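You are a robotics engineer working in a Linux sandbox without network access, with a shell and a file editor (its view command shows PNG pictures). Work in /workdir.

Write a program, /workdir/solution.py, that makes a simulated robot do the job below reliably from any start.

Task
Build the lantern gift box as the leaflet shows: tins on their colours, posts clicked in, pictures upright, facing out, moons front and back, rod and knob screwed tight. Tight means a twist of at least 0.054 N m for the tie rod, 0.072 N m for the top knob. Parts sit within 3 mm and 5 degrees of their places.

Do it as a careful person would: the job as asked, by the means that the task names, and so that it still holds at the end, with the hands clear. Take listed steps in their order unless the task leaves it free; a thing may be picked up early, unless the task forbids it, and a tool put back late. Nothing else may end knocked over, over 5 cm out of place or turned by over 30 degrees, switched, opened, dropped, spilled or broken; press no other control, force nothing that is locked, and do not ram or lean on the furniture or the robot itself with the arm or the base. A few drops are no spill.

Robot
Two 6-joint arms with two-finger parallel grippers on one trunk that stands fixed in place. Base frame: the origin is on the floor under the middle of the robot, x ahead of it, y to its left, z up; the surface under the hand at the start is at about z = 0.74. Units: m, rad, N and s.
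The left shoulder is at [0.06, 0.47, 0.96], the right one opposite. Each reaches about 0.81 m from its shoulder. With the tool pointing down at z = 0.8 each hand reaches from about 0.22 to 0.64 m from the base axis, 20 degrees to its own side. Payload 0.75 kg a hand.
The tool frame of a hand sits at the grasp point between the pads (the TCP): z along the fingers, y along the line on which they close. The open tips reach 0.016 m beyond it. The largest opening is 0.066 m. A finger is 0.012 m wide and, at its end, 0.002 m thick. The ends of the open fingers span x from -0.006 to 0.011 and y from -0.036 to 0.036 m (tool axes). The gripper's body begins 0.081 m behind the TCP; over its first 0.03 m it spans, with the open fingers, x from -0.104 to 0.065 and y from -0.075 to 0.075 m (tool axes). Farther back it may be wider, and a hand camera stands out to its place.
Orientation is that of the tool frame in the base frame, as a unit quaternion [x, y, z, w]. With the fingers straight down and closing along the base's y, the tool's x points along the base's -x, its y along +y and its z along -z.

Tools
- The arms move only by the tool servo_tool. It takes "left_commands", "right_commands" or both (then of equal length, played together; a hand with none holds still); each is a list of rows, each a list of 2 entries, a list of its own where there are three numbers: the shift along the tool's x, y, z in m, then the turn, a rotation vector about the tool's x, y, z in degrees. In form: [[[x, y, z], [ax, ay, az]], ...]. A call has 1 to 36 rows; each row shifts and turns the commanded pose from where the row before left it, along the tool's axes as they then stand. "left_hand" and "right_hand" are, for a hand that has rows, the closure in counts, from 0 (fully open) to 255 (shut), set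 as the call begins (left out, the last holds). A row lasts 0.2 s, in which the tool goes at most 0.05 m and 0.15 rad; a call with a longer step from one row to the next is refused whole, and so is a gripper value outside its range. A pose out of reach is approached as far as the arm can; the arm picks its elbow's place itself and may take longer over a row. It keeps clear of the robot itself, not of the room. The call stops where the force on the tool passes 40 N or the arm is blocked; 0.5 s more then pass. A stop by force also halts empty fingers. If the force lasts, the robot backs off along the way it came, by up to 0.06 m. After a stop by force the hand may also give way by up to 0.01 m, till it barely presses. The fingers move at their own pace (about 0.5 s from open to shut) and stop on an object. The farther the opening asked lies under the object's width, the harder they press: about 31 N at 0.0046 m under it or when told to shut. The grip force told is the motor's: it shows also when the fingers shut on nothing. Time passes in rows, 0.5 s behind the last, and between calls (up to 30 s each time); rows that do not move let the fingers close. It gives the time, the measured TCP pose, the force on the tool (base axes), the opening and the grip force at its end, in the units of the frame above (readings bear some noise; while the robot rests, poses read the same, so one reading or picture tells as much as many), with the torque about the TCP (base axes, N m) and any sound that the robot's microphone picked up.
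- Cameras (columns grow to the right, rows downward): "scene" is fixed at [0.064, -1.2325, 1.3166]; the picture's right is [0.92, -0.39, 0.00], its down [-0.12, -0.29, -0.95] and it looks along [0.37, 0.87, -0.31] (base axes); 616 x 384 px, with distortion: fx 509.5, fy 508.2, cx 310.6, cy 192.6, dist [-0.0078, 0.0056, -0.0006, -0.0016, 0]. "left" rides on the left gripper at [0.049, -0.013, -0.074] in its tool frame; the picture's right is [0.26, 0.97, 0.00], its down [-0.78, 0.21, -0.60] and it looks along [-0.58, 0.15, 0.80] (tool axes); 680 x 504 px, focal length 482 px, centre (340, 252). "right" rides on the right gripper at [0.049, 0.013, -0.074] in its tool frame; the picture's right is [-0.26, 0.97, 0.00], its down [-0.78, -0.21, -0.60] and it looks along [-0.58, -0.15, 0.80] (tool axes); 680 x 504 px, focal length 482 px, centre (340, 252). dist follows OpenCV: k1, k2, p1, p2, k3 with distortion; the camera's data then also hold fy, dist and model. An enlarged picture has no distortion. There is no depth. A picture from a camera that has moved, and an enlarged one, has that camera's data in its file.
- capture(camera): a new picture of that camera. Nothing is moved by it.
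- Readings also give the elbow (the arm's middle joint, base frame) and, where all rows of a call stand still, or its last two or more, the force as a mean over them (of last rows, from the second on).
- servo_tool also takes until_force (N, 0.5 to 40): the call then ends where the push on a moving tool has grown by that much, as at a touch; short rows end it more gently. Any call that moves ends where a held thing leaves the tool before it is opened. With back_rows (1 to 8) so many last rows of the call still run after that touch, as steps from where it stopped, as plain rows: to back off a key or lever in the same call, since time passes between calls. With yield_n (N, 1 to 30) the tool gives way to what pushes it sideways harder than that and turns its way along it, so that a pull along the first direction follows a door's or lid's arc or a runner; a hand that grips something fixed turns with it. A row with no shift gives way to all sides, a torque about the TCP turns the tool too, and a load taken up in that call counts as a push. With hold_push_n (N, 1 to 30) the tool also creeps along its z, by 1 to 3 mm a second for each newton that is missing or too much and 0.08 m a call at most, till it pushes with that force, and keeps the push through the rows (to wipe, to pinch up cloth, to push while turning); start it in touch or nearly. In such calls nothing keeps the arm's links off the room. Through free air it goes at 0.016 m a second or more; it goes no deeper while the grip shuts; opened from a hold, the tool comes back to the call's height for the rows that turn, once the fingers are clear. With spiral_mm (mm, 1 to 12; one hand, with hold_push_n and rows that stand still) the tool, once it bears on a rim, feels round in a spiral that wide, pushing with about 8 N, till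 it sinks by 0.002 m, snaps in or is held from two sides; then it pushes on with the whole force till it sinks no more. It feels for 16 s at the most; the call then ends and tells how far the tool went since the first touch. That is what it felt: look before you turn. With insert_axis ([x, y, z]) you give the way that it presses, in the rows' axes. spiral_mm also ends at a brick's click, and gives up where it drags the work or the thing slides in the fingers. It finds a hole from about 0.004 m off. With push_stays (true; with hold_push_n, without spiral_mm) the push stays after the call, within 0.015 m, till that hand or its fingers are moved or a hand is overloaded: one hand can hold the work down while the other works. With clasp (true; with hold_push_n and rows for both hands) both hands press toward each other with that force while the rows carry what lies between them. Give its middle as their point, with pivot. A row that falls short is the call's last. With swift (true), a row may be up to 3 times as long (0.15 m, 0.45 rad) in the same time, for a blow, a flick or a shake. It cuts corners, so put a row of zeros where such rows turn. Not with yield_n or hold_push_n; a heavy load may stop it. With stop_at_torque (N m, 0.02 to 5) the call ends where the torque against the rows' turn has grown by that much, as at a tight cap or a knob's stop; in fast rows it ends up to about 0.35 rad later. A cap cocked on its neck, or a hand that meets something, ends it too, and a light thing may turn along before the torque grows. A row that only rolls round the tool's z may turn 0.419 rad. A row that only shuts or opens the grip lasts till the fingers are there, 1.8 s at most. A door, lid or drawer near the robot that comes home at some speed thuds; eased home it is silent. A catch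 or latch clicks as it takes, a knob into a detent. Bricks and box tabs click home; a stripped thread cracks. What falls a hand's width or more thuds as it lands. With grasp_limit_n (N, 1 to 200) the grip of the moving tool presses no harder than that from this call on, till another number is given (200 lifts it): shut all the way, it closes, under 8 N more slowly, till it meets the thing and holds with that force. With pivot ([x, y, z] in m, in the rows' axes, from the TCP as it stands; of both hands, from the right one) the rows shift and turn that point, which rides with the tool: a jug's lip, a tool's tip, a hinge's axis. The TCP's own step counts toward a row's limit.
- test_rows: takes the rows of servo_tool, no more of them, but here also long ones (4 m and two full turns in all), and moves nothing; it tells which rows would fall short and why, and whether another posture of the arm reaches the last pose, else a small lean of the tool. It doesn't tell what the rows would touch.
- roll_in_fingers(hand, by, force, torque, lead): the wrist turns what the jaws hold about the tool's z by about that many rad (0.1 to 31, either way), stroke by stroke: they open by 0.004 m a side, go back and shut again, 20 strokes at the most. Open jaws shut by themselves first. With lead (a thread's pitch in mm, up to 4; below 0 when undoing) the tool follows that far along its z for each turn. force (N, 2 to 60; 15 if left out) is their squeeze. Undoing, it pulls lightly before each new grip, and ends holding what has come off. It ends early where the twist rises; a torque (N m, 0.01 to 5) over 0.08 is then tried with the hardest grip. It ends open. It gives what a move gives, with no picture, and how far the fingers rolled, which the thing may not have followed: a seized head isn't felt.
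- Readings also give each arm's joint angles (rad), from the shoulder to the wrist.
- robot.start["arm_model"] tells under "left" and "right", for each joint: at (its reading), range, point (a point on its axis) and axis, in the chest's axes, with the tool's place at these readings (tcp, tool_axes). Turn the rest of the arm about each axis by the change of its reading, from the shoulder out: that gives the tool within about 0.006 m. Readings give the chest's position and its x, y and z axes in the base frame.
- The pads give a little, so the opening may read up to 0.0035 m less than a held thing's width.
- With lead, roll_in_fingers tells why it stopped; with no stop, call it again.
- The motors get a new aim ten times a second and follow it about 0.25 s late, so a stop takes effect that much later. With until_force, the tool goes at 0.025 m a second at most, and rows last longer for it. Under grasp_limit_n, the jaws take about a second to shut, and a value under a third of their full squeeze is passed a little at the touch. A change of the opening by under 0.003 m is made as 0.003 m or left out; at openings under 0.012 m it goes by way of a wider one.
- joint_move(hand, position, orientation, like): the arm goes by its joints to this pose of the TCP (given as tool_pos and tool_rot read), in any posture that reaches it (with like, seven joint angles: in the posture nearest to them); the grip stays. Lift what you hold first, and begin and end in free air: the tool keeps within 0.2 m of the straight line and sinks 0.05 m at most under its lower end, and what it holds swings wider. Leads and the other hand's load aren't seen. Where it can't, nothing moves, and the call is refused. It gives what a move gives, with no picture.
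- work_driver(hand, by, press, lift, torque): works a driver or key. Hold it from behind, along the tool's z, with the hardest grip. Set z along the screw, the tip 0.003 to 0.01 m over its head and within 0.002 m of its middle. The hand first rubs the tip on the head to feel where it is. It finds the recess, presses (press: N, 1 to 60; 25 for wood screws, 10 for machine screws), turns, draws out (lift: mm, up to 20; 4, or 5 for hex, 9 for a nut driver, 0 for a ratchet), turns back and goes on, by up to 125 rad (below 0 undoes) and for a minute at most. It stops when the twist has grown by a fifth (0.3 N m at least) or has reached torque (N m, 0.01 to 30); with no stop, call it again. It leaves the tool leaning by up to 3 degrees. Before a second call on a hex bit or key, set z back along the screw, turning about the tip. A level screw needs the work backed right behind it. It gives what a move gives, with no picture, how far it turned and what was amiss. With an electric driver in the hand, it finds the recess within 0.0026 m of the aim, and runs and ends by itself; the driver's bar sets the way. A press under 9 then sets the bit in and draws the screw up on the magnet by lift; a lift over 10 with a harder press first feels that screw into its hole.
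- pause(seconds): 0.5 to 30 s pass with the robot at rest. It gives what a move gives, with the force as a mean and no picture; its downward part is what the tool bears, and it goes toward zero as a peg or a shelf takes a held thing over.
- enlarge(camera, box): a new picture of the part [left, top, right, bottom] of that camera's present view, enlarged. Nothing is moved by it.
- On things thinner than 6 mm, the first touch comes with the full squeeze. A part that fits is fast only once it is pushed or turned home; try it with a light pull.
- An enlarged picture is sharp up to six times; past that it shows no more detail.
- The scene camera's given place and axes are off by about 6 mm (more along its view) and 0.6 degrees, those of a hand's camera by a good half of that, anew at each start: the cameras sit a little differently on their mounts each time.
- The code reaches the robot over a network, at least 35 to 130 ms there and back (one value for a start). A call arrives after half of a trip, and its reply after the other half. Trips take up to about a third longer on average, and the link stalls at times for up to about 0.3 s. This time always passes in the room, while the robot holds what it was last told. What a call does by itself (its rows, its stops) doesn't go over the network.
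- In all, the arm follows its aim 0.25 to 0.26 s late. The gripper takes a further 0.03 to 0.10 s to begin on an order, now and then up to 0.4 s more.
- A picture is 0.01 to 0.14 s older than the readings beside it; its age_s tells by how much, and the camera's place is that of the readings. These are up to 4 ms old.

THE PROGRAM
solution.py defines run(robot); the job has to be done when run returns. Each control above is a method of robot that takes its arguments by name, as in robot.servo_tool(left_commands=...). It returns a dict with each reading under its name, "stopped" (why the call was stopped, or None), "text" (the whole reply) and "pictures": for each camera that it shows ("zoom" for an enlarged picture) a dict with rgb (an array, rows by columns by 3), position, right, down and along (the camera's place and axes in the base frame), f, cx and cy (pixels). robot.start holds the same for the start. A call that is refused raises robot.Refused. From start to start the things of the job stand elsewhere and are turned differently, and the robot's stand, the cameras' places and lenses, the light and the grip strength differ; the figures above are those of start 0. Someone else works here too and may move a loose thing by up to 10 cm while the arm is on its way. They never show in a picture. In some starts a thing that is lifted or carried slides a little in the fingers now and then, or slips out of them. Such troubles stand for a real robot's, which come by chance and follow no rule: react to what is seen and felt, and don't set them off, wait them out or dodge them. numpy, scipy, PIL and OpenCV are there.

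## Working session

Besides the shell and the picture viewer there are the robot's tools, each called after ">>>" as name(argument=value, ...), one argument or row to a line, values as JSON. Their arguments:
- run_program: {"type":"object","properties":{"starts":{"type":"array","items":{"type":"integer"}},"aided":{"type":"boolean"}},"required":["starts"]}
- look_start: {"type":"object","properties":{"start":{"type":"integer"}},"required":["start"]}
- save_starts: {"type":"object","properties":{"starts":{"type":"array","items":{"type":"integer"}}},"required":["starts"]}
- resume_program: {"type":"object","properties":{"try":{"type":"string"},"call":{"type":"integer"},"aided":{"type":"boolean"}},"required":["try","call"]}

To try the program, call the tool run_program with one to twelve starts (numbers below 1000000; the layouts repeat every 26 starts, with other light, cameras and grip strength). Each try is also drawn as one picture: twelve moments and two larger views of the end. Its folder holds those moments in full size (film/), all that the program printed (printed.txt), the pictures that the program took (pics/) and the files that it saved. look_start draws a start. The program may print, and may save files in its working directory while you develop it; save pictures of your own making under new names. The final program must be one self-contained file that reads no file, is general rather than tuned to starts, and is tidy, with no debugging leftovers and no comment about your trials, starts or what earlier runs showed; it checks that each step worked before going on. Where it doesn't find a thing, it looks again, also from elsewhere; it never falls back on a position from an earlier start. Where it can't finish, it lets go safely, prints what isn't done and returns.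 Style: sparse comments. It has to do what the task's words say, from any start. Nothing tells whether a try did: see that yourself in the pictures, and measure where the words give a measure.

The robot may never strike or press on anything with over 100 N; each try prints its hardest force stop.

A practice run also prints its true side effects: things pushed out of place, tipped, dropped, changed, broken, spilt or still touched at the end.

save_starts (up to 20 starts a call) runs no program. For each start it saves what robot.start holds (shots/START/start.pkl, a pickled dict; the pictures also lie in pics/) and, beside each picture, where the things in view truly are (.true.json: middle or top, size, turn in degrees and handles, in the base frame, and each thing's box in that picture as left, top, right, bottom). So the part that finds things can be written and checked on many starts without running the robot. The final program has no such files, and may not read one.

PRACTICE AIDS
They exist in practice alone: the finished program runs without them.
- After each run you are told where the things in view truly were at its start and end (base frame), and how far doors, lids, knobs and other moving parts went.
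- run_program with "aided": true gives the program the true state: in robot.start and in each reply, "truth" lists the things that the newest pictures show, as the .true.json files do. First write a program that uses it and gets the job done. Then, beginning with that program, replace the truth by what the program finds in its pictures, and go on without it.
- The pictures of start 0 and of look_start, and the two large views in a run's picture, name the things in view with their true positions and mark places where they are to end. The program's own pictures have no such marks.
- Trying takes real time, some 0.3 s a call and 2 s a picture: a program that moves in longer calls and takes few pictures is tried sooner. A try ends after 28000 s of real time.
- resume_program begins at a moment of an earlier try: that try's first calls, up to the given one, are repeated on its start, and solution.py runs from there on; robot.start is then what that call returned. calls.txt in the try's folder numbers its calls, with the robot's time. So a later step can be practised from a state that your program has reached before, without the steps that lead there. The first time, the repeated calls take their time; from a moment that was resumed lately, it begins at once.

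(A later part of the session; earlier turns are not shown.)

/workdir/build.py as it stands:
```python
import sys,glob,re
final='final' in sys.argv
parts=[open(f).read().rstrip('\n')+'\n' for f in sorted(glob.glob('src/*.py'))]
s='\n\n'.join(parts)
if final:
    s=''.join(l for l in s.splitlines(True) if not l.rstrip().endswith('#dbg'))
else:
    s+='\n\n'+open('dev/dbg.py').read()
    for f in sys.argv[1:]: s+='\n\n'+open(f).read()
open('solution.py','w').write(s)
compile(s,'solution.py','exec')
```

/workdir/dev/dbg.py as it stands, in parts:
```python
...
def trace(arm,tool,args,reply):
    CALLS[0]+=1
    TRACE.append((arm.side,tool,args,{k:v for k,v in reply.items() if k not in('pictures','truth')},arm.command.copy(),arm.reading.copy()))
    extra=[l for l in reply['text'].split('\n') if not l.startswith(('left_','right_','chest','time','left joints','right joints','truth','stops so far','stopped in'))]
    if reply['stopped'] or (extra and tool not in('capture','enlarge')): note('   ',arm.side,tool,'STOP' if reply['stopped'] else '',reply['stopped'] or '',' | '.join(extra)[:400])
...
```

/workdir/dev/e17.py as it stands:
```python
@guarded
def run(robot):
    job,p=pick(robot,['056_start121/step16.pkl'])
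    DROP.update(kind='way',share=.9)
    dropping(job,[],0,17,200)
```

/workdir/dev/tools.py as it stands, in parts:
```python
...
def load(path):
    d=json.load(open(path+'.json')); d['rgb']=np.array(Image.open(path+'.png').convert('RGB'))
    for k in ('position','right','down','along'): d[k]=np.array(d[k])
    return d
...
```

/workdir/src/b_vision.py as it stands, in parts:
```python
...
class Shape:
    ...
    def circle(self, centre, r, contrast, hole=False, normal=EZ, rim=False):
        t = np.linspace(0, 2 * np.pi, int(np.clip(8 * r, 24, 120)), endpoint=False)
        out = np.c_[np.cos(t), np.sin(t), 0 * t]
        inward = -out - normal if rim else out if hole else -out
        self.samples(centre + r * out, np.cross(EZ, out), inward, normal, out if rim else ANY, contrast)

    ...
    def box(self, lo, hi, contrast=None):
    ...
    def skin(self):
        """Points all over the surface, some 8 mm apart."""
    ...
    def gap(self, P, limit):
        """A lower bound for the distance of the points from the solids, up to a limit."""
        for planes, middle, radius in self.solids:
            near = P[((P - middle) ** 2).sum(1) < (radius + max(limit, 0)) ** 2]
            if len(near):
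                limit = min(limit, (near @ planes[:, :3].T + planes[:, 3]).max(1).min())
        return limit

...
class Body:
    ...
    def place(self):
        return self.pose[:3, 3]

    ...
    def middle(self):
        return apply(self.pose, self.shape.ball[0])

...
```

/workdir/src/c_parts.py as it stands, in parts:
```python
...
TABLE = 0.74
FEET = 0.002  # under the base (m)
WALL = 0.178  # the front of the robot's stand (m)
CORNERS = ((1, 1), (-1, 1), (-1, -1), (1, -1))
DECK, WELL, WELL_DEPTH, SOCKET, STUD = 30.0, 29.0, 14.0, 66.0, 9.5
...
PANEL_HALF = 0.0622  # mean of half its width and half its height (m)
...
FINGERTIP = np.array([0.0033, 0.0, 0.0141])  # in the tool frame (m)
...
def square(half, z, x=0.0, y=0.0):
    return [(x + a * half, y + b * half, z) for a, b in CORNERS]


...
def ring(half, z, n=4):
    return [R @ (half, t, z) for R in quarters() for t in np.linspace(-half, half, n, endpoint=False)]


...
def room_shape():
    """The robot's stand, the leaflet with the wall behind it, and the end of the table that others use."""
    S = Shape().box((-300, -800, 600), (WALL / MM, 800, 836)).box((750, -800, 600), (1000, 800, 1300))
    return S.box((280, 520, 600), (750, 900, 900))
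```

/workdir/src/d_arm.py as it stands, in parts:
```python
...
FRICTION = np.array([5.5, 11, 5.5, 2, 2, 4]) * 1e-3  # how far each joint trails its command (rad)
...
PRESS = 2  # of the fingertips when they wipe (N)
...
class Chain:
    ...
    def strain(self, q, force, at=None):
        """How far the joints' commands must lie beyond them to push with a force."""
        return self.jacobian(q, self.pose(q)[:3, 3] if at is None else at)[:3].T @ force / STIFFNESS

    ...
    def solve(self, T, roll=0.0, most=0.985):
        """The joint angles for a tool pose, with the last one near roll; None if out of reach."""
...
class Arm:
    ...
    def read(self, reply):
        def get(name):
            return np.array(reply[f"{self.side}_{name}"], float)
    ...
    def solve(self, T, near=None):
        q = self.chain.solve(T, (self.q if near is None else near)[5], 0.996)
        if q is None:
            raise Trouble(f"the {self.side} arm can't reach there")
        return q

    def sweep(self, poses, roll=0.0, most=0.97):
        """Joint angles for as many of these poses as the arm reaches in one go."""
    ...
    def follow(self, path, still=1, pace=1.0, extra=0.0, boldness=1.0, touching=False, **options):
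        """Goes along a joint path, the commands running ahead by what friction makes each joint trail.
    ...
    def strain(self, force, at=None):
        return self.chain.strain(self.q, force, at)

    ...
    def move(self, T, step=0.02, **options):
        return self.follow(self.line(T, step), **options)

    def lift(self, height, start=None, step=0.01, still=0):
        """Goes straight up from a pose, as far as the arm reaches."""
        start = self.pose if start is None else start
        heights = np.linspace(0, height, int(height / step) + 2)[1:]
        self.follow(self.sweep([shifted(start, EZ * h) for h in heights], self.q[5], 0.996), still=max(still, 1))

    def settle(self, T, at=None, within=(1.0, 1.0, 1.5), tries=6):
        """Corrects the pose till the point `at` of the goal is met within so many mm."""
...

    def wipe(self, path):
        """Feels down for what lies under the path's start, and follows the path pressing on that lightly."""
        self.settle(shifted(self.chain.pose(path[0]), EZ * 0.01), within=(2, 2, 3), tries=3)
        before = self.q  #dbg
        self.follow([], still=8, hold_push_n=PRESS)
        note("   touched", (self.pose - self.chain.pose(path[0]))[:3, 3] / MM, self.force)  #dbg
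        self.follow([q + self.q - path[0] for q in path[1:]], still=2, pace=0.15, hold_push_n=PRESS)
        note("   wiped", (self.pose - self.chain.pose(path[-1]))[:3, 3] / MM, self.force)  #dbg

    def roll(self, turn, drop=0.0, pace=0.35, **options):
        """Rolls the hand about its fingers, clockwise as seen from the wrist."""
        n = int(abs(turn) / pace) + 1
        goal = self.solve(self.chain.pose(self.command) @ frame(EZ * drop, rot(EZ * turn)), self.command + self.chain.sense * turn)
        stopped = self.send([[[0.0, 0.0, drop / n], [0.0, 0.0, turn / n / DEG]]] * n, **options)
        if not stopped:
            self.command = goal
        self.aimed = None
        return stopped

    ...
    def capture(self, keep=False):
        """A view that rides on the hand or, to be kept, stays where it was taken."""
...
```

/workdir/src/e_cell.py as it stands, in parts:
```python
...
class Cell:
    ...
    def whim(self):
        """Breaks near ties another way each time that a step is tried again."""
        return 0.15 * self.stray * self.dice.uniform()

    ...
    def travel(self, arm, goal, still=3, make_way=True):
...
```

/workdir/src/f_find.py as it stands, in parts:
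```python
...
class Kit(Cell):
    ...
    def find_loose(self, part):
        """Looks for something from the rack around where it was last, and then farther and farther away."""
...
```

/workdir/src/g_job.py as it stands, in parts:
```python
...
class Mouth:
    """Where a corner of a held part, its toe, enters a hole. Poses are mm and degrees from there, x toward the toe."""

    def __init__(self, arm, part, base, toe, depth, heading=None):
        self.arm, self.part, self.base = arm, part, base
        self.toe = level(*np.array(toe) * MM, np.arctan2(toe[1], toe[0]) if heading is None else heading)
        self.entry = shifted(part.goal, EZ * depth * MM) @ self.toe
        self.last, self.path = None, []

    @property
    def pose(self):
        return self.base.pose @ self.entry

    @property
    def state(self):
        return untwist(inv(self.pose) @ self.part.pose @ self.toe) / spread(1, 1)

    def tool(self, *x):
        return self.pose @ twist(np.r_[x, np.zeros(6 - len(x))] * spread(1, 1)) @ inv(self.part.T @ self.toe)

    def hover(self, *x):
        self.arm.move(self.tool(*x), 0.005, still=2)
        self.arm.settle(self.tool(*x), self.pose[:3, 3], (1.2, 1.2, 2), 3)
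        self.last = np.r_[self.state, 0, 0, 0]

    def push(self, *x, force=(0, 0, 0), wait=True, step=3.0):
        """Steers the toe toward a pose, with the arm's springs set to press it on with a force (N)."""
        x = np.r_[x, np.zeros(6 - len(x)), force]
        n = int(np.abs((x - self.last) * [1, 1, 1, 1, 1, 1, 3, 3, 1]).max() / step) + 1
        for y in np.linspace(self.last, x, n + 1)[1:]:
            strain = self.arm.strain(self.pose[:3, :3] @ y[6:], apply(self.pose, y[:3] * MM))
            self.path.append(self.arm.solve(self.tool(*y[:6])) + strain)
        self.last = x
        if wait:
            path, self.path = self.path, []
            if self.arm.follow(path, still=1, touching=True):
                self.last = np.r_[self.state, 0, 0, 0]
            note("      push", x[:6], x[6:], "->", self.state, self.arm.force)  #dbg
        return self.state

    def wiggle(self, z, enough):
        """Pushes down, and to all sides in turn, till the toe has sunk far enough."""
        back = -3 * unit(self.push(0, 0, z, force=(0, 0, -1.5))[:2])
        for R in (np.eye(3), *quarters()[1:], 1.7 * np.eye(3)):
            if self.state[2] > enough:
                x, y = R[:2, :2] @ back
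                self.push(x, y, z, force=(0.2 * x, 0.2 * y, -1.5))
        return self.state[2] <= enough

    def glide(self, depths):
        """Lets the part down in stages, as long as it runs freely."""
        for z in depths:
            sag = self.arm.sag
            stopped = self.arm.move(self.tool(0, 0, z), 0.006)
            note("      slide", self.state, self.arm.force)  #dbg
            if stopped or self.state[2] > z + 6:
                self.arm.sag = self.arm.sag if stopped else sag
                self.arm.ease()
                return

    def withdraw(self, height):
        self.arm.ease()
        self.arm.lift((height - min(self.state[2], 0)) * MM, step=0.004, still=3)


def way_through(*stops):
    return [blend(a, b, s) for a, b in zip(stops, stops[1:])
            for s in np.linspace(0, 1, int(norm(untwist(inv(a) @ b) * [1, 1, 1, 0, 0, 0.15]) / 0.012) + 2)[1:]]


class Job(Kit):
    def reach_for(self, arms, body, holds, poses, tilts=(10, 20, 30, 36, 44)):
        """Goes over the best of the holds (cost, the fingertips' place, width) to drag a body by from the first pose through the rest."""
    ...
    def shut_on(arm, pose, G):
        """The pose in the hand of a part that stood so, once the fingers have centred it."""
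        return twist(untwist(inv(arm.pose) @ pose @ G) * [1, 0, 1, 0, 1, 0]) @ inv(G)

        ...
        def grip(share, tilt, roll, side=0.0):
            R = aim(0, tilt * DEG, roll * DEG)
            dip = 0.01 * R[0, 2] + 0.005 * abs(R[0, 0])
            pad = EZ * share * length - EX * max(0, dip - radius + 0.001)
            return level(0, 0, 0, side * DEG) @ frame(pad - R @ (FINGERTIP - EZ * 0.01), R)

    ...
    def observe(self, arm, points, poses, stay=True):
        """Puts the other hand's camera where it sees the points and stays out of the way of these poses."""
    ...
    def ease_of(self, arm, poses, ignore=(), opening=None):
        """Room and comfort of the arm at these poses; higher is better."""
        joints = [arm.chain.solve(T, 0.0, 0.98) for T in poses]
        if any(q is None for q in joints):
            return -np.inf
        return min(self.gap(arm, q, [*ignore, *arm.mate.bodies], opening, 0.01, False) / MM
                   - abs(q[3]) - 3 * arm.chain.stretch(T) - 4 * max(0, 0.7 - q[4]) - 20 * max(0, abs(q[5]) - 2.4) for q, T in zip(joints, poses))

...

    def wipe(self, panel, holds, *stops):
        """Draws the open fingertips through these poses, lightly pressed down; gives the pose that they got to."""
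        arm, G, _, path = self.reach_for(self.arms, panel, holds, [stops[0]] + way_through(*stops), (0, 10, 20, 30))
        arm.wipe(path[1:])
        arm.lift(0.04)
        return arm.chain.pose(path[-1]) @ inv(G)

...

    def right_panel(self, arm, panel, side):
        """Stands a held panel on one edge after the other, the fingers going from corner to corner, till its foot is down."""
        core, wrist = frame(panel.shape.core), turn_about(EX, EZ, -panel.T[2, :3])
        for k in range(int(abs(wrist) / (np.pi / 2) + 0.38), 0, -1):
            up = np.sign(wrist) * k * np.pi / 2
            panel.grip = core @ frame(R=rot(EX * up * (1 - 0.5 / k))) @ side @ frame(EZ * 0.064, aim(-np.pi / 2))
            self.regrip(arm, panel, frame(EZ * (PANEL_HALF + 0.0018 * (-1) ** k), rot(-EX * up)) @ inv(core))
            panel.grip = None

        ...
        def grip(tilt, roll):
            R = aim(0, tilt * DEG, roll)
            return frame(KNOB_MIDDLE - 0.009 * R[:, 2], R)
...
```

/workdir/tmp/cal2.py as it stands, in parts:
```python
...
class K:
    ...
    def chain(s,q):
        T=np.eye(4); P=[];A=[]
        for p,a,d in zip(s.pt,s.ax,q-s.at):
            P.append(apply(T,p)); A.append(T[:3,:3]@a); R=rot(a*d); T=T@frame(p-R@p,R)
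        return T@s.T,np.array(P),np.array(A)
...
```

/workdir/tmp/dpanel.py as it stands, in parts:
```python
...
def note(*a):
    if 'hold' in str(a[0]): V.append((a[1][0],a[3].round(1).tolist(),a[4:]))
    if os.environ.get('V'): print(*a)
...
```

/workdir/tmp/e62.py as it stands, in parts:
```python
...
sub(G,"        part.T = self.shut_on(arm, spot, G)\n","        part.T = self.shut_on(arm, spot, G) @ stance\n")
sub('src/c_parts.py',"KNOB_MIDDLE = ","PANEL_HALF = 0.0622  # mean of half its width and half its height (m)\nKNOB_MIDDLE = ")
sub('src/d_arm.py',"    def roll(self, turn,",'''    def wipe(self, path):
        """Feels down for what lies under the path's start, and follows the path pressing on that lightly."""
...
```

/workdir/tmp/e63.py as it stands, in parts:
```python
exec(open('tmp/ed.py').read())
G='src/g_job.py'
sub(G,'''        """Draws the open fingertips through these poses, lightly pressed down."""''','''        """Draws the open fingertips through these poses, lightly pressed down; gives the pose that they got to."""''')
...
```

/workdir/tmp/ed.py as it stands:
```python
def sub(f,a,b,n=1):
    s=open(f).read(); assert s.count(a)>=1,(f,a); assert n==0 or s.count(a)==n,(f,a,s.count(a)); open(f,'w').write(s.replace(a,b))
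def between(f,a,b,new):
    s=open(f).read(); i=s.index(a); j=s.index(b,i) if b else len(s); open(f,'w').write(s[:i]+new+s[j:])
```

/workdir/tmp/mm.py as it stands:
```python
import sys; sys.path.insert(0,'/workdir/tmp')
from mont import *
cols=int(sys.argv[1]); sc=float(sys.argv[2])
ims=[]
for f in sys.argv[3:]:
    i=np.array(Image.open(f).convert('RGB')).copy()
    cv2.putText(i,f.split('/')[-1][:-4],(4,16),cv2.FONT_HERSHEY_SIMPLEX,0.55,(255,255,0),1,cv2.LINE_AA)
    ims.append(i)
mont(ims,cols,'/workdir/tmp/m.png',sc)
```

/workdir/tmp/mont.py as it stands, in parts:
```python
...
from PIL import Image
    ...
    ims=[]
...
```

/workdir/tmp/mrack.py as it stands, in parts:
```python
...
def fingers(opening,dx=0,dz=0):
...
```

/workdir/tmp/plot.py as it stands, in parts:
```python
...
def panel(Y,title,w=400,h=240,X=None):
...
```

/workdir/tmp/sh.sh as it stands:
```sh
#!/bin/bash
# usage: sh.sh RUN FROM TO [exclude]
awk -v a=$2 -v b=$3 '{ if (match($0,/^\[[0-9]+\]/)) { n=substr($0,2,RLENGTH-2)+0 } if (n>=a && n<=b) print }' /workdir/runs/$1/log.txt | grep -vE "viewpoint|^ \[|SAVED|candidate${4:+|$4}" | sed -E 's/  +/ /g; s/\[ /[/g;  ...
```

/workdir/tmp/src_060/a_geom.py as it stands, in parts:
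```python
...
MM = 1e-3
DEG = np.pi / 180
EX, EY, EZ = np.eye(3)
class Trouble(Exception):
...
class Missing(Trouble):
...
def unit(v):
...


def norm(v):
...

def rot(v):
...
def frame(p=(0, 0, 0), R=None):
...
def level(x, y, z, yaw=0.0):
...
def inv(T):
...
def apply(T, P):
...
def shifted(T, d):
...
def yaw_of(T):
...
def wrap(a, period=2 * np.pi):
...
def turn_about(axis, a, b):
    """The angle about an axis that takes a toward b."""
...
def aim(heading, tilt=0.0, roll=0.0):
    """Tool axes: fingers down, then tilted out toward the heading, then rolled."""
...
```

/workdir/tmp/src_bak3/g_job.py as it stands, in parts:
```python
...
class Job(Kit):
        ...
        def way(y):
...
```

```bash
cd /workdir && python - <<'EOF'
import pickle,numpy as np
np.set_printoptions(precision=4,suppress=True,linewidth=200)
T=pickle.load(open('runs/062_start121/trace.pkl','rb'))
k=[i for i,t in enumerate(T) if t[3]['stopped']][0]
for t in T[k-12:k+2]:
    side,tool,a,r,c,q=t
    rows=a.get(side+'_commands',[])
    print(side,len(rows),{k:v for k,v in a.items() if 'commands' not in k},np.array(r[side+'_tool_pos']),r[side+'_wrist_force'],(c-q).round(3), np.sum([x[0] for x in rows],0) if len(rows)<6 else '')
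print(T[k][3]['text'])
EOF
ls runs/062_start121/pics | sed -n 1,200p | tr '\n' ' ' | cut -c1-1500
```

```text
left 3 {'grasp_limit_n': 200, 'left_hand': 81} [0.1447 0.2679 0.9471] [-0.3, 3.3, -1.2] [ 0.006 -0.013 -0.047  0.005  0.052  0.01 ] [0. 0. 0.]
left 11 {} [0.3164 0.265  0.793 ] [-4.3, 1.7, 1.6] [ 0.521 -0.685  0.106 -0.011  0.586  0.821] 
left 3 {} [0.3113 0.2672 0.7676] [1.0, -0.7, 2.2] [-0.009 -0.101 -0.044 -0.001  0.138  0.009] [ 0.0132 -0.0006  0.0282]
left 3 {} [0.3079 0.2715 0.7676] [3.1, -4.0, -4.1] [ 0.001 -0.035 -0.009  0.009  0.046 -0.013] [ 0.      0.0036 -0.0055]
left 8 {'hold_push_n': 2} [0.3098 0.2696 0.7666] [0.5, -1.0, 3.6] [-0.008 -0.062  0.001  0.001  0.061 -0.004] 
left 11 {'hold_push_n': 2} [0.277  0.275  0.7587] [6.8, -2.7, 4.9] [-0.066 -0.025 -0.123  0.011  0.17  -0.075] 
left 6 {} [0.2672 0.2807 0.7926] [0.6, 0.0, -5.0] [-0.002  0.064  0.007  0.005 -0.09   0.001] 
left 12 {} [0.1674 0.4187 0.9824] [0.5, -0.4, 1.2] [ 0.312  0.963 -0.128 -0.018 -0.844  1.046] 
left 14 {} [0.1421 0.2699 0.9466] [0.4, 3.2, -1.2] [-0.77  -0.437  0.078  0.02   0.337 -1.823] 
left 3 {'grasp_limit_n': 200, 'left_hand': 3} [0.1419 0.2687 0.9459] [-1.0, 4.7, -2.7] [-0.005 -0.005 -0.054  0.004  0.052 -0.004] [0. 0. 0.]
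left 12 {} [0.3743 0.2613 0.7934] [-3.7, 3.1, 2.4] [ 0.498 -0.693  0.059  0.595  0.885 -0.129] 
left 3 {} [0.3736 0.2587 0.7812] [-9.4, 3.8, 32.8] [-0.019 -0.061 -0.045  0.233  0.1   -0.231] [ 0.0236 -0.0008  0.0213]
left 3 {} [0.3728 0.2589 0.7814] [-3.3, 0.0, 6.5] [-0.003  0.001  0.007  0.027  0.003 -0.011] [0.0142 0.0032 0.0093]
left 3 {} [0.3737 0.2572 0.7822] [1.6, -1.7, -1.3] [-0.002  0.001 -0.     0.026  0.005 -0.03 ] [-0.0055 -0.0023 -0.0036]
time: 1192.2
left_tool_pos: [0.3728, 0.2589, 0.7814]
left_tool_rot: [0.073, 0.979, -0.013, 0.191]
left_wrist_force: [-3.3, 0.0, 6.5]
left_torque: [0.25, -0.05, 0.17]
left_opening: 0.0648
left_grasp_force: 0.1
left_joint angles: [0.7, 0.34, 0.0, 2.257, -0.759, 0.293, 1.255]
left_elbow: [0.179, 0.3699, 1.2228]
right_tool_pos: [0.3014, -0.4061, 1.0819]
right_tool_rot: [-0.098, 0.995, -0.002, 0.005]
right_wrist_force: [0.0, -0.1, 0.6]
right_torque: [-0.02, 0.01, -0.02]
right_opening: 0.0659
right_grasp_force: 0.0
right_joint angles: [0.264, -0.365, 0.0, 1.869, -0.007, 1.63, 0.065]
right_elbow: [0.01, -0.4829, 1.261]
left joints allow a turn about the tool's z of: [4.363, -1.745]
chest position: [-0.0001, -0.0001, 0.9598]
chest axes: [[1.0, 0.0, 0.0002], [0.0, 1.0, 0.0], [-0.0002, 0.0, 1.0]]
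stops so far: 1, the hardest at 58 N
stopped in row 2 (left hand): the force on the tool passed its limit at 58 N (the readings are from after the stop); the commanded pose is now the measured one
633_right.json 633_right.png 637_left.json 637_left.png 649_left.json 649_left.png 652_left.json 652_left.png 672_left.json 672_left.png 674_left.json 674_left.png 676_left.json 676_left.png 684_left.json 684_left.png 686_left.json 686_left.png 696_left.json 696_left.png 698_left.json 698_left.png 713_left.json 713_left.png 715_left.json 715_left.png 724_right.json 724_right.png 726_right.json 726_right.png 728_right.json 728_right.png 730_right.json 730_right.png 732_right.json 732_right.png 734_right.json 734_right.png 743_left.json 743_left.png 745_left.json 745_left.png 747_left.json 747_left.png 749_left.json 749_left.png 751_left.json 751_left.png 754_left.json 754_left.png 756_left.json 756_left.png 764_left.json 764_left.png 766_left.json 766_left.png 776_left.json 776_left.png 778_left.json 778_left.png 780_left.json 780_left.png 782_left.json 782_left.png 790_right.json 790_right.png 792_right.json 792_right.png 794_right.json 794_right.png 796_right.json 796_right.png 798_right.json 798_right.png 801_right.json 801_right.png 810_left.json 810_left.png 812_left.json 812_left.png 814_left.json 814_left.png 816_left.json 816_left.png 818_left.json 818_left.png 821_left.json 821_left.png 823_left.json 823_left.png 831_left.json 831_left.png 833_left.json 833_left.png 
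```

```bash
cd /workdir && python - <<'EOF'
import pickle,numpy as np
T=pickle.load(open('runs/062_start121/trace.pkl','rb'))
for t in [t for t in T if 'hold_push_n' in t[2]][:4]:
    print([l for l in t[3]['text'].split('\n') if not l.startswith(('right','chest','left_j','left_e','left_o','left_g','left_tool_r'))], [k for k in t[3] if not k.startswith(('left','right'))])
EOF
python tmp/mm.py 2 1 runs/062_start121/pics/724_right.png runs/062_start121/pics/734_right.png runs/062_start121/pics/743_left.png runs/062_start121/pics/749_left.png
```

```text
['time: 1150.3', 'left_tool_pos: [0.3202, 0.2732, 0.777]', 'left_wrist_force: [0.2, -2.0, 3.3]', 'left_mean force: [0.82, -1.0, 2.65]', 'left_torque: [0.09, 0.02, 0.07]', "left joints allow a turn about the tool's z of: [3.142, -2.793]"] ['stopped', 'text', 'time', 'chest position', 'chest axes']
['time: 1152.8', 'left_tool_pos: [0.2719, 0.2781, 0.766]', 'left_wrist_force: [3.4, -1.9, -1.7]', 'left_mean force: [3.8, -2.66, -3.3]', 'left_torque: [0.07, 0.03, -0.1]', "left joints allow a turn about the tool's z of: [3.316, -2.793]"] ['stopped', 'text', 'time', 'chest position', 'chest axes']
['time: 1172.9', 'left_tool_pos: [0.3098, 0.2696, 0.7666]', 'left_wrist_force: [0.5, -1.0, 3.6]', 'left_mean force: [1.69, -1.96, 0.11]', 'left_torque: [0.11, 0.07, 0.03]', "left joints allow a turn about the tool's z of: [3.142, -2.793]"] ['stopped', 'text', 'time', 'chest position', 'chest axes']
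['time: 1175.7', 'left_tool_pos: [0.277, 0.275, 0.7587]', 'left_wrist_force: [6.8, -2.7, 4.9]', 'left_mean force: [7.24, -2.34, 6.28]', 'left_torque: [0.06, -0.19, -0.1]', "left joints allow a turn about the tool's z of: [3.316, -2.793]"] ['stopped', 'text', 'time', 'chest position', 'chest axes']
```

View /workdir/tmp/m.png

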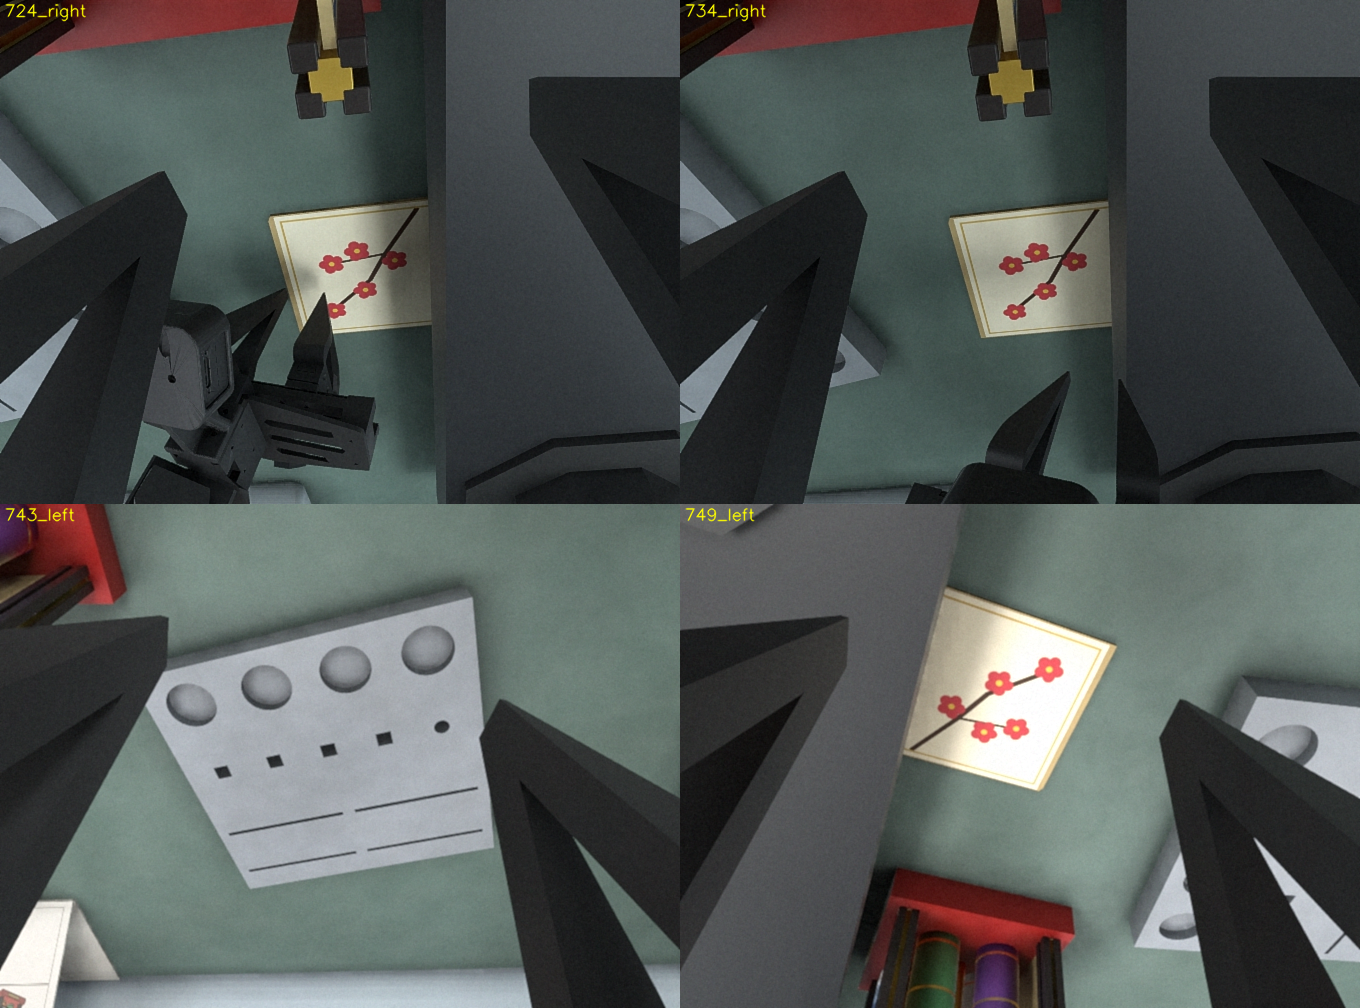

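```bash
cd /workdir && python - <<'EOF'
import json,numpy as np,cv2
from PIL import Image
im=cv2.imread('start0/pics/000_scene.png'); j=json.load(open('start0/pics/000_scene.json')); print(j)
import pickle
s=pickle.load(open('shots/3/start.pkl','rb')); p=s['pictures']['scene']; im=p['rgb'][...,::-1].copy()
k=3; im=cv2.resize(im,None,fx=k,fy=k,interpolation=cv2.INTER_CUBIC)
R=np.array([p['right'],p['down'],p['along']]); 
def pr(P):
    c=R@(np.array(P)-p['position']); return tuple((k*(np.array([p['cx'],p['cy']])+p['f']*c[:2]/c[2])).astype(int))
for z in (.74,.78,.836):
    for y in (-.6,-.3,0,.3): cv2.circle(im,pr((.178,y,z)),2,(0,0,255),-1)
im=np.clip((im/255.)**.7*255,0,255).astype(np.uint8)
cv2.imwrite('tmp/m.png',im[300:1100,100:1300])
EOF
```

```text
{'position': [0.064, -1.2325, 1.3166], 'right': [0.9203, -0.3911, 0.0], 'down': [-0.1225, -0.2882, -0.9497], 'along': [0.3715, 0.874, -0.3132], 'f': 509.5, 'cx': 310.6, 'cy': 192.6, 'fy': 508.2, 'dist': [-0.0078, 0.0056, -0.0006, -0.0016, 0], 'model': 'radial', 'age_s': 0.031}
```

View /workdir/tmp/m.png

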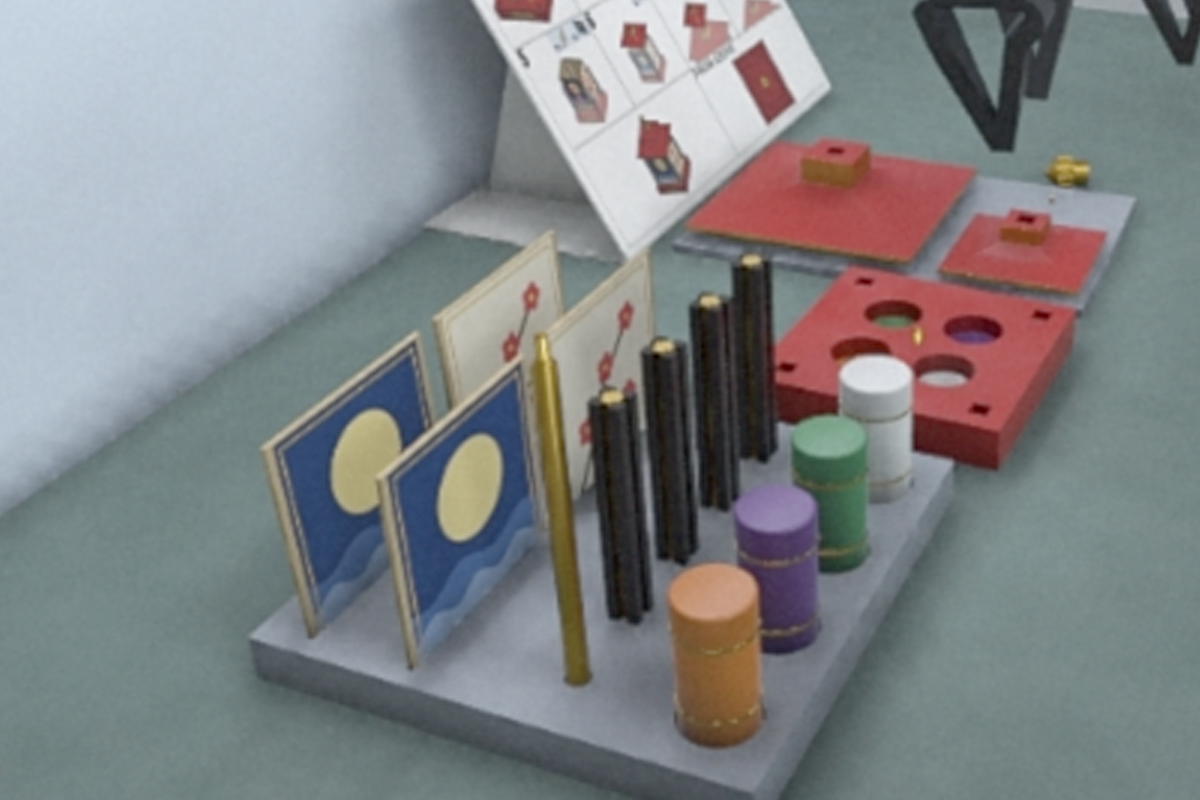

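```bash
cd /workdir && python tmp/mm.py 2 1.2 start0/pics/000_scene.png runs/062_start121/film/11_*.png; python - <<'EOF'
import cv2,numpy as np
im=cv2.imread('/workdir/tmp/m.png'); cv2.imwrite('/workdir/tmp/m.png',np.clip((im/255.)**.6*255,0,255).astype(np.uint8))
EOF
```

```text
(no output)
```

View /workdir/tmp/m.png

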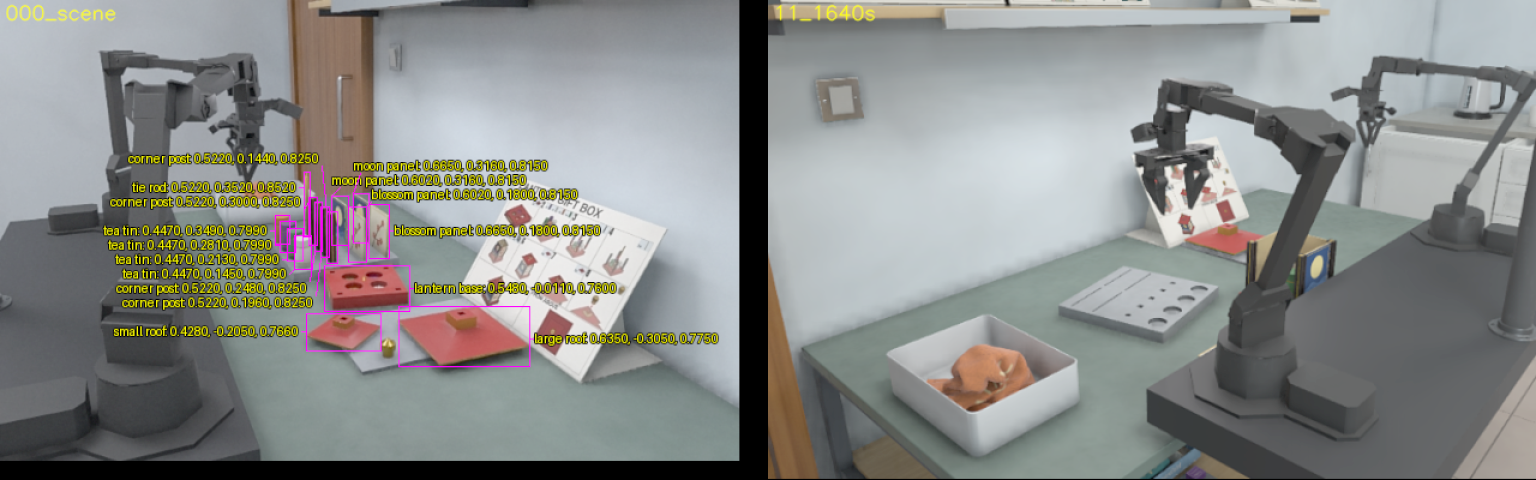

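```bash
cd /workdir && cat > tmp/e64.py <<'EOF'
exec(open('tmp/ed.py').read())
G='src/g_job.py'
between(G,'    def wipe(self, panel, holds, *stops):','    def right_panel(','''    @property
    def stop(self):
        """On the table, in the middle of the base's left side, x outward."""
        return level(*self.base.place[:2], TABLE, np.pi / 2 + wrap(yaw_of(self.base.T), np.pi / 2)) @ frame(EX * 0.085)

    def wipe(self, panel, holds, *stops):
        """Draws the open fingertips through these poses, lightly pressed down; gives the pose that they got to."""
        arm, G, _, path = self.reach_for(self.arms, panel, holds, [stops[0]] + way_through(*stops), (0, 10, 20, 30))
        arm.wipe(path[1:], 0.04)
        return arm.chain.pose(path[-1]) @ inv(G)

    def way_to_stop(self, panel, shift=0.0):
        """The room for steering a flat panel, by one of its edges, square against the base; and its poses on that way."""
        stop, ways = self.stop, []
        x, y, _ = apply(inv(stop), panel.middle + shift)
        with_fingers = np.array(ring(PANEL_HALF / MM, 8) + square(36, 8, 50)) * MM
        for yaw in turn_about(EZ, stop[:3, 0], panel.T[:3, 2]) % (np.pi / 2) - np.array([0, np.pi / 2]):
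            pivot = frame(EY * np.sign(yaw) * np.clip((x - PANEL_HALF) / (abs(np.sin(yaw)) + 1e-6), 0, 0.16))
            arc = [level(x, y, 0.002, yaw) @ pivot @ level(0, 0, 0, -s * yaw) @ inv(pivot) for s in np.linspace(0, 1, 5)]
            poses = [stop @ T for T in arc + [level(PANEL_HALF, arc[-1][1, 3], 0.002)]]
            room = min(self.rack.shape.gap(apply(inv(self.rack.T) @ T, with_fingers), 0.02) for T in poses)
            room = min(room, 0.04 - abs(arc[-1][1, 3]), x - PANEL_HALF + 0.015 - 0.11 * abs(np.sin(yaw)), apply(poses[0], 0.076 * EX)[0] - 0.235)
            ways.append((room - 0.003 * abs(yaw), yaw, poses))
        return max(ways, key=lambda way: way[0])

    def drag_panel(self, panel):
        """Presses the fingertips on a fallen panel and draws it to the free table beside the base."""
        up = panel.T[:3, 0] * np.sign(panel.T[2, 0])
        point = panel.middle + 0.0015 * up + (up[2] < 0.9) * 0.035 * unit(up * up[2] - EZ)
        shifts = [np.r_[spot - panel.middle[:2], 0] for spot in itertools.product(np.arange(0.25, 0.34, 0.01), np.arange(0.17, 0.36, 0.02))]
        shift = max(shifts, key=lambda shift: self.way_to_stop(panel, shift)[0] - 0.04 * norm(shift) + self.whim() * MM)
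        swept = np.vstack([apply(panel.T, panel.shape.skin) + s * shift + 0.015 * EZ for s in np.linspace(0.2, 1, 9)])
        if self.base.shape.gap(apply(inv(self.base.T), swept), 0.01) < -0.008:
            raise Trouble("a fallen panel is hemmed in")
        holds = [(0, level(0, 0, 0, heading * DEG), 0.02) for heading in range(0, 360, 30)]
        panel.T = self.wipe(panel, holds, frame(point), frame(point + shift + 0.005 * unit(shift))) @ frame(-point) @ panel.T

    def push_panel(self, panel, yaw, poses):
        holds = [(0, level(PANEL_HALF + 0.005, np.clip(-0.05 * yaw, -0.016, 0.016), 0, heading), 0.04) for heading in (0, np.pi)]
        self.wipe(panel, holds, poses[0] @ frame(0.01 * EX), *poses, *[poses[-1] @ frame(x * EX) for x in (-0.008, 0.015)])
        panel.T = poses[-1] @ inv(poses[0]) @ panel.T

    def tip_up(self, arm, panel):
        """Tips a panel up about the edge that bears on the base, till the opposite one is between the fingers."""
        opening, slope = 0.03, 65 * DEG
        x, y, _ = apply(inv(self.stop), panel.middle)
        hinge = self.stop @ frame(EY * y)
        lying = np.rint(hinge[:3, :3].T @ panel.T[:3, :3])
        length = 2 * PANEL_HALF + 0.0036 * (2 * abs(lying[0, 2]) - 1)

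        def tool(side, rise, radius, inward=0.0):
            """With the outer fingertip so far from the hinge."""
            R = rot(EY * (np.pi / 2 - slope)) @ aim(-side * np.pi / 2)
            return hinge @ frame(radius * rot(-EY * rise)[:, 0] - R @ (FINGERTIP + EY * side * (opening / 2 - inward)), R)
        side = max((-1, 1), key=lambda side: self.ease_of(arm, [shifted(tool(side, 0, 0.14), EZ * 0.02), tool(side, slope - 0.13, 0.116)], [panel], opening)
                   - 3 * side * lying[2, 0])
        radii = np.linspace(x + length / 2 + 0.012, length - 0.007, 6)
        arm.grip(opening)
        self.travel(arm, arm.solve(shifted(tool(side, 0, radii[0]), EZ * 0.04), np.zeros(6)))
        arm.wipe(arm.sweep([shifted(tool(side, 0, radius), EZ * 0.004) for radius in radii], arm.q[5], 0.996))
        poses = [tool(side, rise, length - 0.003 - 0.009 * rise) for rise in np.linspace(0.02, slope - 0.13, 24)]
        path = arm.sweep(poses, arm.q[5], 0.996)
        note("      tip0", apply(inv(hinge) @ arm.pose, FINGERTIP + EY * side * opening / 2) / MM, arm.force)  #dbg
        for n in range(0, len(path), 4):  #dbg
            arm.follow(path[n:n + 4], touching=True, still=1)  #dbg
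            note("      tip", apply(inv(hinge) @ arm.pose, FINGERTIP + EY * side * opening / 2) / MM, (arm.pose - poses[n + 3])[:3, 3] / MM, arm.force)  #dbg
            arm.mate.capture()  #dbg
        arm.grip(0.0)
        note("   gripped", arm.opening / MM)  #dbg
        if arm.opening < 0.4 * panel.width:
            raise Missing(panel, "isn't between the fingers")
        panel.origin = hinge @ frame(0.0015 * EX, rot(-EY * slope)) @ frame(EX * length / 2, lying) @ frame(-panel.shape.core)
        G = inv(panel.origin) @ tool(side, slope, length - 0.014, opening / 2)
        panel.parent, panel.T, arm.load = arm.hand, self.shut_on(arm, panel.origin, G), panel
        arm.move(shifted(arm.pose, 0.02 * (hinge[:3, 0] + EZ)), 0.005)

    def pick_up_panel(self, arm, panel):
        for attempt in range(7):
            (room, yaw, poses), (x, y, z) = self.way_to_stop(panel), apply(inv(self.stop), panel.middle)
            if z < 0.006 and abs(x - PANEL_HALF) < 0.012 and abs(y) < 0.045 and abs(yaw) < 6 * DEG:
                self.observe(arm, apply(panel.T, panel.shape.skin[::10]), [frame(panel.middle + EZ * 0.05, aim(0.0))])  #dbg
                return self.tip_up(arm, panel)
            if z < 0.006 and room > 0.001:
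                self.push_panel(panel, yaw, poses)
            else:
                self.drag_panel(panel)
            self.find_loose(panel)
        raise Trouble("a fallen panel can't be picked up")

''')
between('src/d_arm.py',"    def wipe(self, path):","    def roll(self, turn,",'''    def wipe(self, path, lift=0.0):
        """Feels down for what lies under the path's start, and follows the path pressing lightly on that."""
        for height in (0.035, 0.008):
            self.settle(shifted(self.chain.pose(path[0]), EZ * height), within=(2, 2, 4), tries=3)
        sag = self.sag
        self.follow([], still=18, hold_push_n=PRESS)
        note("   touched", (self.pose - self.chain.pose(path[0]))[:3, 3] / MM, self.force)  #dbg
        self.command, self.sag = self.reading + sag + FRICTION * np.sign(self.strain(-EZ)) * [0, 1, 1, 0, 0, 0], sag
        self.follow([q + self.q - path[0] for q in path[1:]], still=2, pace=0.15, touching=True, hold_push_n=PRESS)
        note("   wiped", (self.pose - self.chain.pose(path[-1]))[:3, 3] / MM, self.force)  #dbg
        if lift:
            self.lift(lift)
            self.command, self.sag = self.command + sag - self.sag, sag

''')
sub('src/c_parts.py',"WALL = 0.178  # the front of the robot's stand (m)\n","")
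sub('src/c_parts.py',"box((-300, -800, 600), (WALL / MM, 800, 836))","box((-300, -800, 786), (178, 800, 836))")
EOF
python tmp/e64.py && grep -n WALL src/*.py; python build.py dev/aided.py dev/full.py && timeout 550 python tmp/dpanel.py 3 14
```

```text
0.26 0.29 0.74 -139 ok [[1.0, 0.0, 0.0], [-0.0, 0.6, -0.8]] 5 [('l', [0.0, 0.0, -1.0], (7, 7)), ([0.31, 0.25, 0.74], -139), ('l', [0.0, 0.0, -1.0], (22, 22)), ([0.27, 0.15, 0.74], -90)]
0.46 0.03 0.74 -179 a fallen panel is hemmed in 0 []
0.42 0.13 0.767 98 ok [[-1.0, 0.0, 0.0], [0.0, 0.4, -0.9]] 3 [('l', [0.0, 0.0, -1.0], (14, 14)), ([0.29, 0.19, 0.74], 98), ('l', [0.0, 0.0, -1.0], (11, 11)), ([0.29, 0.15, 0.74], 90)]
0.21 0.27 0.74 -45 ok [[1.0, 0.0, 0.0], [-0.0, 0.6, -0.8]] 4 [('l', [-0.2, 0.0, -1.0], (10, 10)), ([0.32, 0.27, 0.74], -45), ('l', [0.0, 0.0, -1.0], (22, 22)), ([0.27, 0.15, 0.74], 0)]
0.44 0.03 0.74 87 a fallen panel is hemmed in 0 []
0.28 0.35 0.74 57 the left arm can't reach there 1 [('l', [0.0, 0.0, -1.0], (27, 27)), ([0.26, 0.15, 0.74], 90)]
0.46 0.34 0.767 -26 ok [[-1.0, 0.0, 0.0], [0.0, 0.4, -0.9]] 4 [('l', [0.0, 0.0, -1.0], (14, 14)), ([0.31, 0.35, 0.74], -26), ('l', [0.0, 0.0, -1.0], (28, 28)), ([0.29, 0.15, 0.74], 0)]
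0.53 -0.09 0.74 126 a fallen panel is hemmed in 0 []
0.31 0.37 0.74 -81 ok [[-1.0, 0.0, 0.0], [0.0, 0.4, -0.9]] 7 [('l', [0.0, 0.0, -1.0], (26, 26)), ([0.31, 0.15, 0.74], -90)]
0.27 0.3 0.74 91 ok [[1.0, 0.0, 0.0], [-0.0, 0.6, -0.8]] 2 [('l', [0.0, 0.0, -1.0], (22, 22)), ([0.27, 0.15, 0.74], 90)]
0.26 0.43 0.74 45 ok [[-1.0, 0.0, 0.0], [0.0, 0.4, -0.9]] 3 [('l', [0.0, 0.0, -1.0], (9, 9)), ([0.31, 0.35, 0.74], 45), ('l', [0.0, 0.0, -1.0], (28, 28)), ([0.26, 0.15, 0.74], 90)]
0.47 -0.12 0.74 65 a fallen panel is hemmed in 0 []
0.34 0.4 0.74 -39 the panel is out of reach 0 []
0.51 0.34 0.767 -89 ok [[-1.0, 0.0, 0.0], [0.0, 0.4, -0.9]] 7 [('l', [0.0, 0.0, -1.0], (19, 19)), ([0.3, 0.35, 0.74], -89), ('l', [0.0, 0.0, -1.0], (26, 26)), ([0.3, 0.15, 0.74], -90)]
```

```bash
cd /workdir && python build.py dev/aided.py dev/res.py dev/drop.py dev/e17.py && echo ok
```

```text
ok
```

>>> resume_program(
  try="056_start121",
  call=577,
  aided=true,
)

```text
start 121: the program ran to its end; ended at 1477 s after 210 calls; force stops 0; side effects: none; picture: runs/063_start121/film.png
truly, at the start (base frame, m): lantern base middle [0.527, -0.011, 0.76], turned -103.0 degrees; tea tin middle [0.446, 0.222, 0.799], turned -92.0 degrees; tea tin middle [0.451, 0.358, 0.799], turned -92.0 degrees; tea tin middle [0.443, 0.154, 0.799], turned -92.0 degrees; tea tin middle [0.448, 0.29, 0.799], turned -92.0 degrees; moon panel middle [0.605, 0.318, 0.815], turned -92.0 degrees; blossom panel middle [0.599, 0.182, 0.815], turned -92.0 degrees; moon panel middle [0.667, 0.315, 0.815], turned -92.0 degrees; blossom panel middle [0.662, 0.179, 0.815], turned -92.0 degrees; large roof middle [0.64, -0.245, 0.775], turned -90.0 degrees; small roof middle [0.424, -0.194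, 0.766], turned 87.0 degrees; corner post middle [0.524, 0.305, 0.825], turned -92.0 degrees; corner post middle [0.522, 0.253, 0.825], turned -92.0 degrees; corner post middle [0.52, 0.201, 0.825], turned -92.0 degrees; corner post middle [0.518, 0.149, 0.825], turned -92.0 degrees; tie rod middle [0.526, 0.357, 0.852], turned -92.0 degrees
truly, at the end (base frame, m): lantern base middle [0.279, -0.006, 0.76], turned -92.0 degrees; tea tin middle [0.252, 0.025, 0.8], turned -92.0 degrees; tea tin middle [0.25, -0.035, 0.8], turned -94.0 degrees; tea tin middle [0.308, -0.036, 0.8], turned -137.0 degrees; tea tin middle [0.31, 0.022, 0.8], turned -91.0 degrees; moon panel middle [0.345, -0.008, 0.836], turned 89.0 degrees; blossom panel middle [0.278, -0.072, 0.836], turned -2.0 degrees; moon panel middle [0.213, -0.004, 0.836], turned -92.0 degrees; blossom panel middle [0.282, 0.144, 0.741], turned -2.0 degrees; large roof middle [0.64, -0.245, 0.775], turned -90.0 degrees; small roof middle [0.424, -0.194, 0.766], turned 87.0 degrees; corner post middle [0.211, -0.07, 0.83], turned 88.0 degrees; corner post middle [0.343, -0.074, 0.83], turned 88.0 degrees; corner post middle [0.216, 0.062, 0.83], turned -93.0 degrees; corner post middle [0.348, 0.058, 0.83], turned -92.0 degrees; tie rod middle [0.279, -0.006, 0.879], turned -77.0 degrees
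panel 4 capped
```

```bash
cd /workdir && W=200 bash tmp/sh.sh 063_start121 604 720 "study|blobs|sight|settle" | head -60
```

```text
[604] DROP panel way [0.3 0.22 0.84]
[605] left servo_tool heard: thud
[606] RETRY the panel was dropped on purpose ['place_panel:2535', 'regrip:2134', 'travel:1288', 'follow:2851']
[617] TRUTH (True, None) blossom panel [0.31, 0.28, 0.75] -10.0 err [-0.52 1.07 0.03] axis [0.15 0.99 0.07] None
[617] hold left [2.86 -1.65 14.1 ] [0. 0. -1.] 5 5
[624] touched [-0.3 0.31 3.79] [-4.18 2.46 4.71]
[625] wiped [6.89 -3.5 -1.73] [3.91 -3.11 -3.06]
[630] TRUTH (True, None) blossom panel [0.31, 0.27, 0.75] -8.0 err [0.65 -0.57 -0.26] axis [0.12 0.99 0.07] None
[630] hold left [2.86 -1.65 14.1 ] [0. 0. -1.] 5 5
[637] touched [1.22 -0.18 5.19] [0.68 -0.63 2.88]
[638] wiped [4.49 -2.61 -0.51] [3.79 -2.79 -2.83]
[643] TRUTH (True, None) blossom panel [0.30, 0.27, 0.74] -6.0 err [1.16 -0.94 -1.31] axis [0.11 0.99 0. ] None
[643] hold left [2.86 -1.65 14.1 ] [0. 0. -1.] 4 4
[648] touched [1.3 -1.7 2.78] [-0.11 0.03 5.11]
[649] wiped [9.87 -4.15 2.7 ] [5.27 -0.99 4.18]
[654] TRUTH (True, None) blossom panel [0.28, 0.26, 0.74] -6.0 err [1.05 -1.52 -1.19] axis [0.11 0.99 0.01] None
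[654] hold left [70.5 4.35 14.1 ] [0. 0. -1.] 18 18
[661] touched [-1.11 -0.06 -0.86] [1.11 0.19 3.21]
[663] wiped [3.45 -3.62 1.33] [1.96 -4.55 2.43]
[668] TRUTH (True, None) blossom panel [0.28, 0.17, 0.74] -1.0 err [1.32 0.69 -0.46] axis [0.02 1. 0.01] None
[668] hold left [63.9 -0.16 14.1 ] [0. 0. -1.] 12 12
[673] touched [0. -0.01 -1.16] [0.11 -0.19 3.94]
[674] wiped [2.41 -5.14 1.79] [2.19 -5.39 1.86]
[679] TRUTH (True, None) blossom panel [0.28, 0.16, 0.74] -5.0 err [1.05 0.39 -0.02] axis [0.09 1. 0.01] None
[679] hold left [63.9 3.39 14.1 ] [0. 0. -1.] 10 10
[684] touched [-0.64 0.74 -1.41] [-0.56 -0.25 3.92]
[685] wiped [3.18 -0.05 -0.48] [3.06 -4.1 -3.99]
[690] TRUTH (True, None) blossom panel [0.28, 0.14, 0.74] -1.0 err [0.86 0.48 0.26] axis [0.02 1. 0.02] None
[698] touched [-1.07 -3.73 1.38] [-0.47 1.08 1.61]
[699] wiped [3.18 4.58 1.2 ] [-1.78 10.48 2.52]
[699] tip0 [125.81 -3.13 5.22] [-1.78 10.48 2.52]
[700] tip [120.25 -2.54 24.95] [2.21 -2.01 6.75] [-0.8 0.9 -4.4]
[702] tip [113.78 -2.23 44.24] [1.88 -2.1 5.96] [0.1 1. -4.5]
[704] tip [105.32 -1.72 62.24] [1.41 -0.98 5.48] [-0.5 1.2 -4.2]
[706] tip [93.04 0.13 79.37] [-0.41 -0.8 6.25] [-0.5 0.8 -4.2]
[708] tip [78.4 -0.35 92.2 ] [0.08 -0.59 5.29] [0.5 0.6 -4.4]
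[710] tip [61.93 0.34 101. ] [-0.43 -0.33 3.14] [-3.1 6.2 0.4]
[712] gripped 0.0
[712] RETRY the panel isn't between the fingers ['place_panel:2522', 'pick_up_panel:2484', 'tip_up:2473']
[719] seated panel (40, 0.12) [0.57 0.12 0.62 0.13 -0.1 -0.24] [-1.57 1.24 -1.04 0.02 0.04 -0.39]
```

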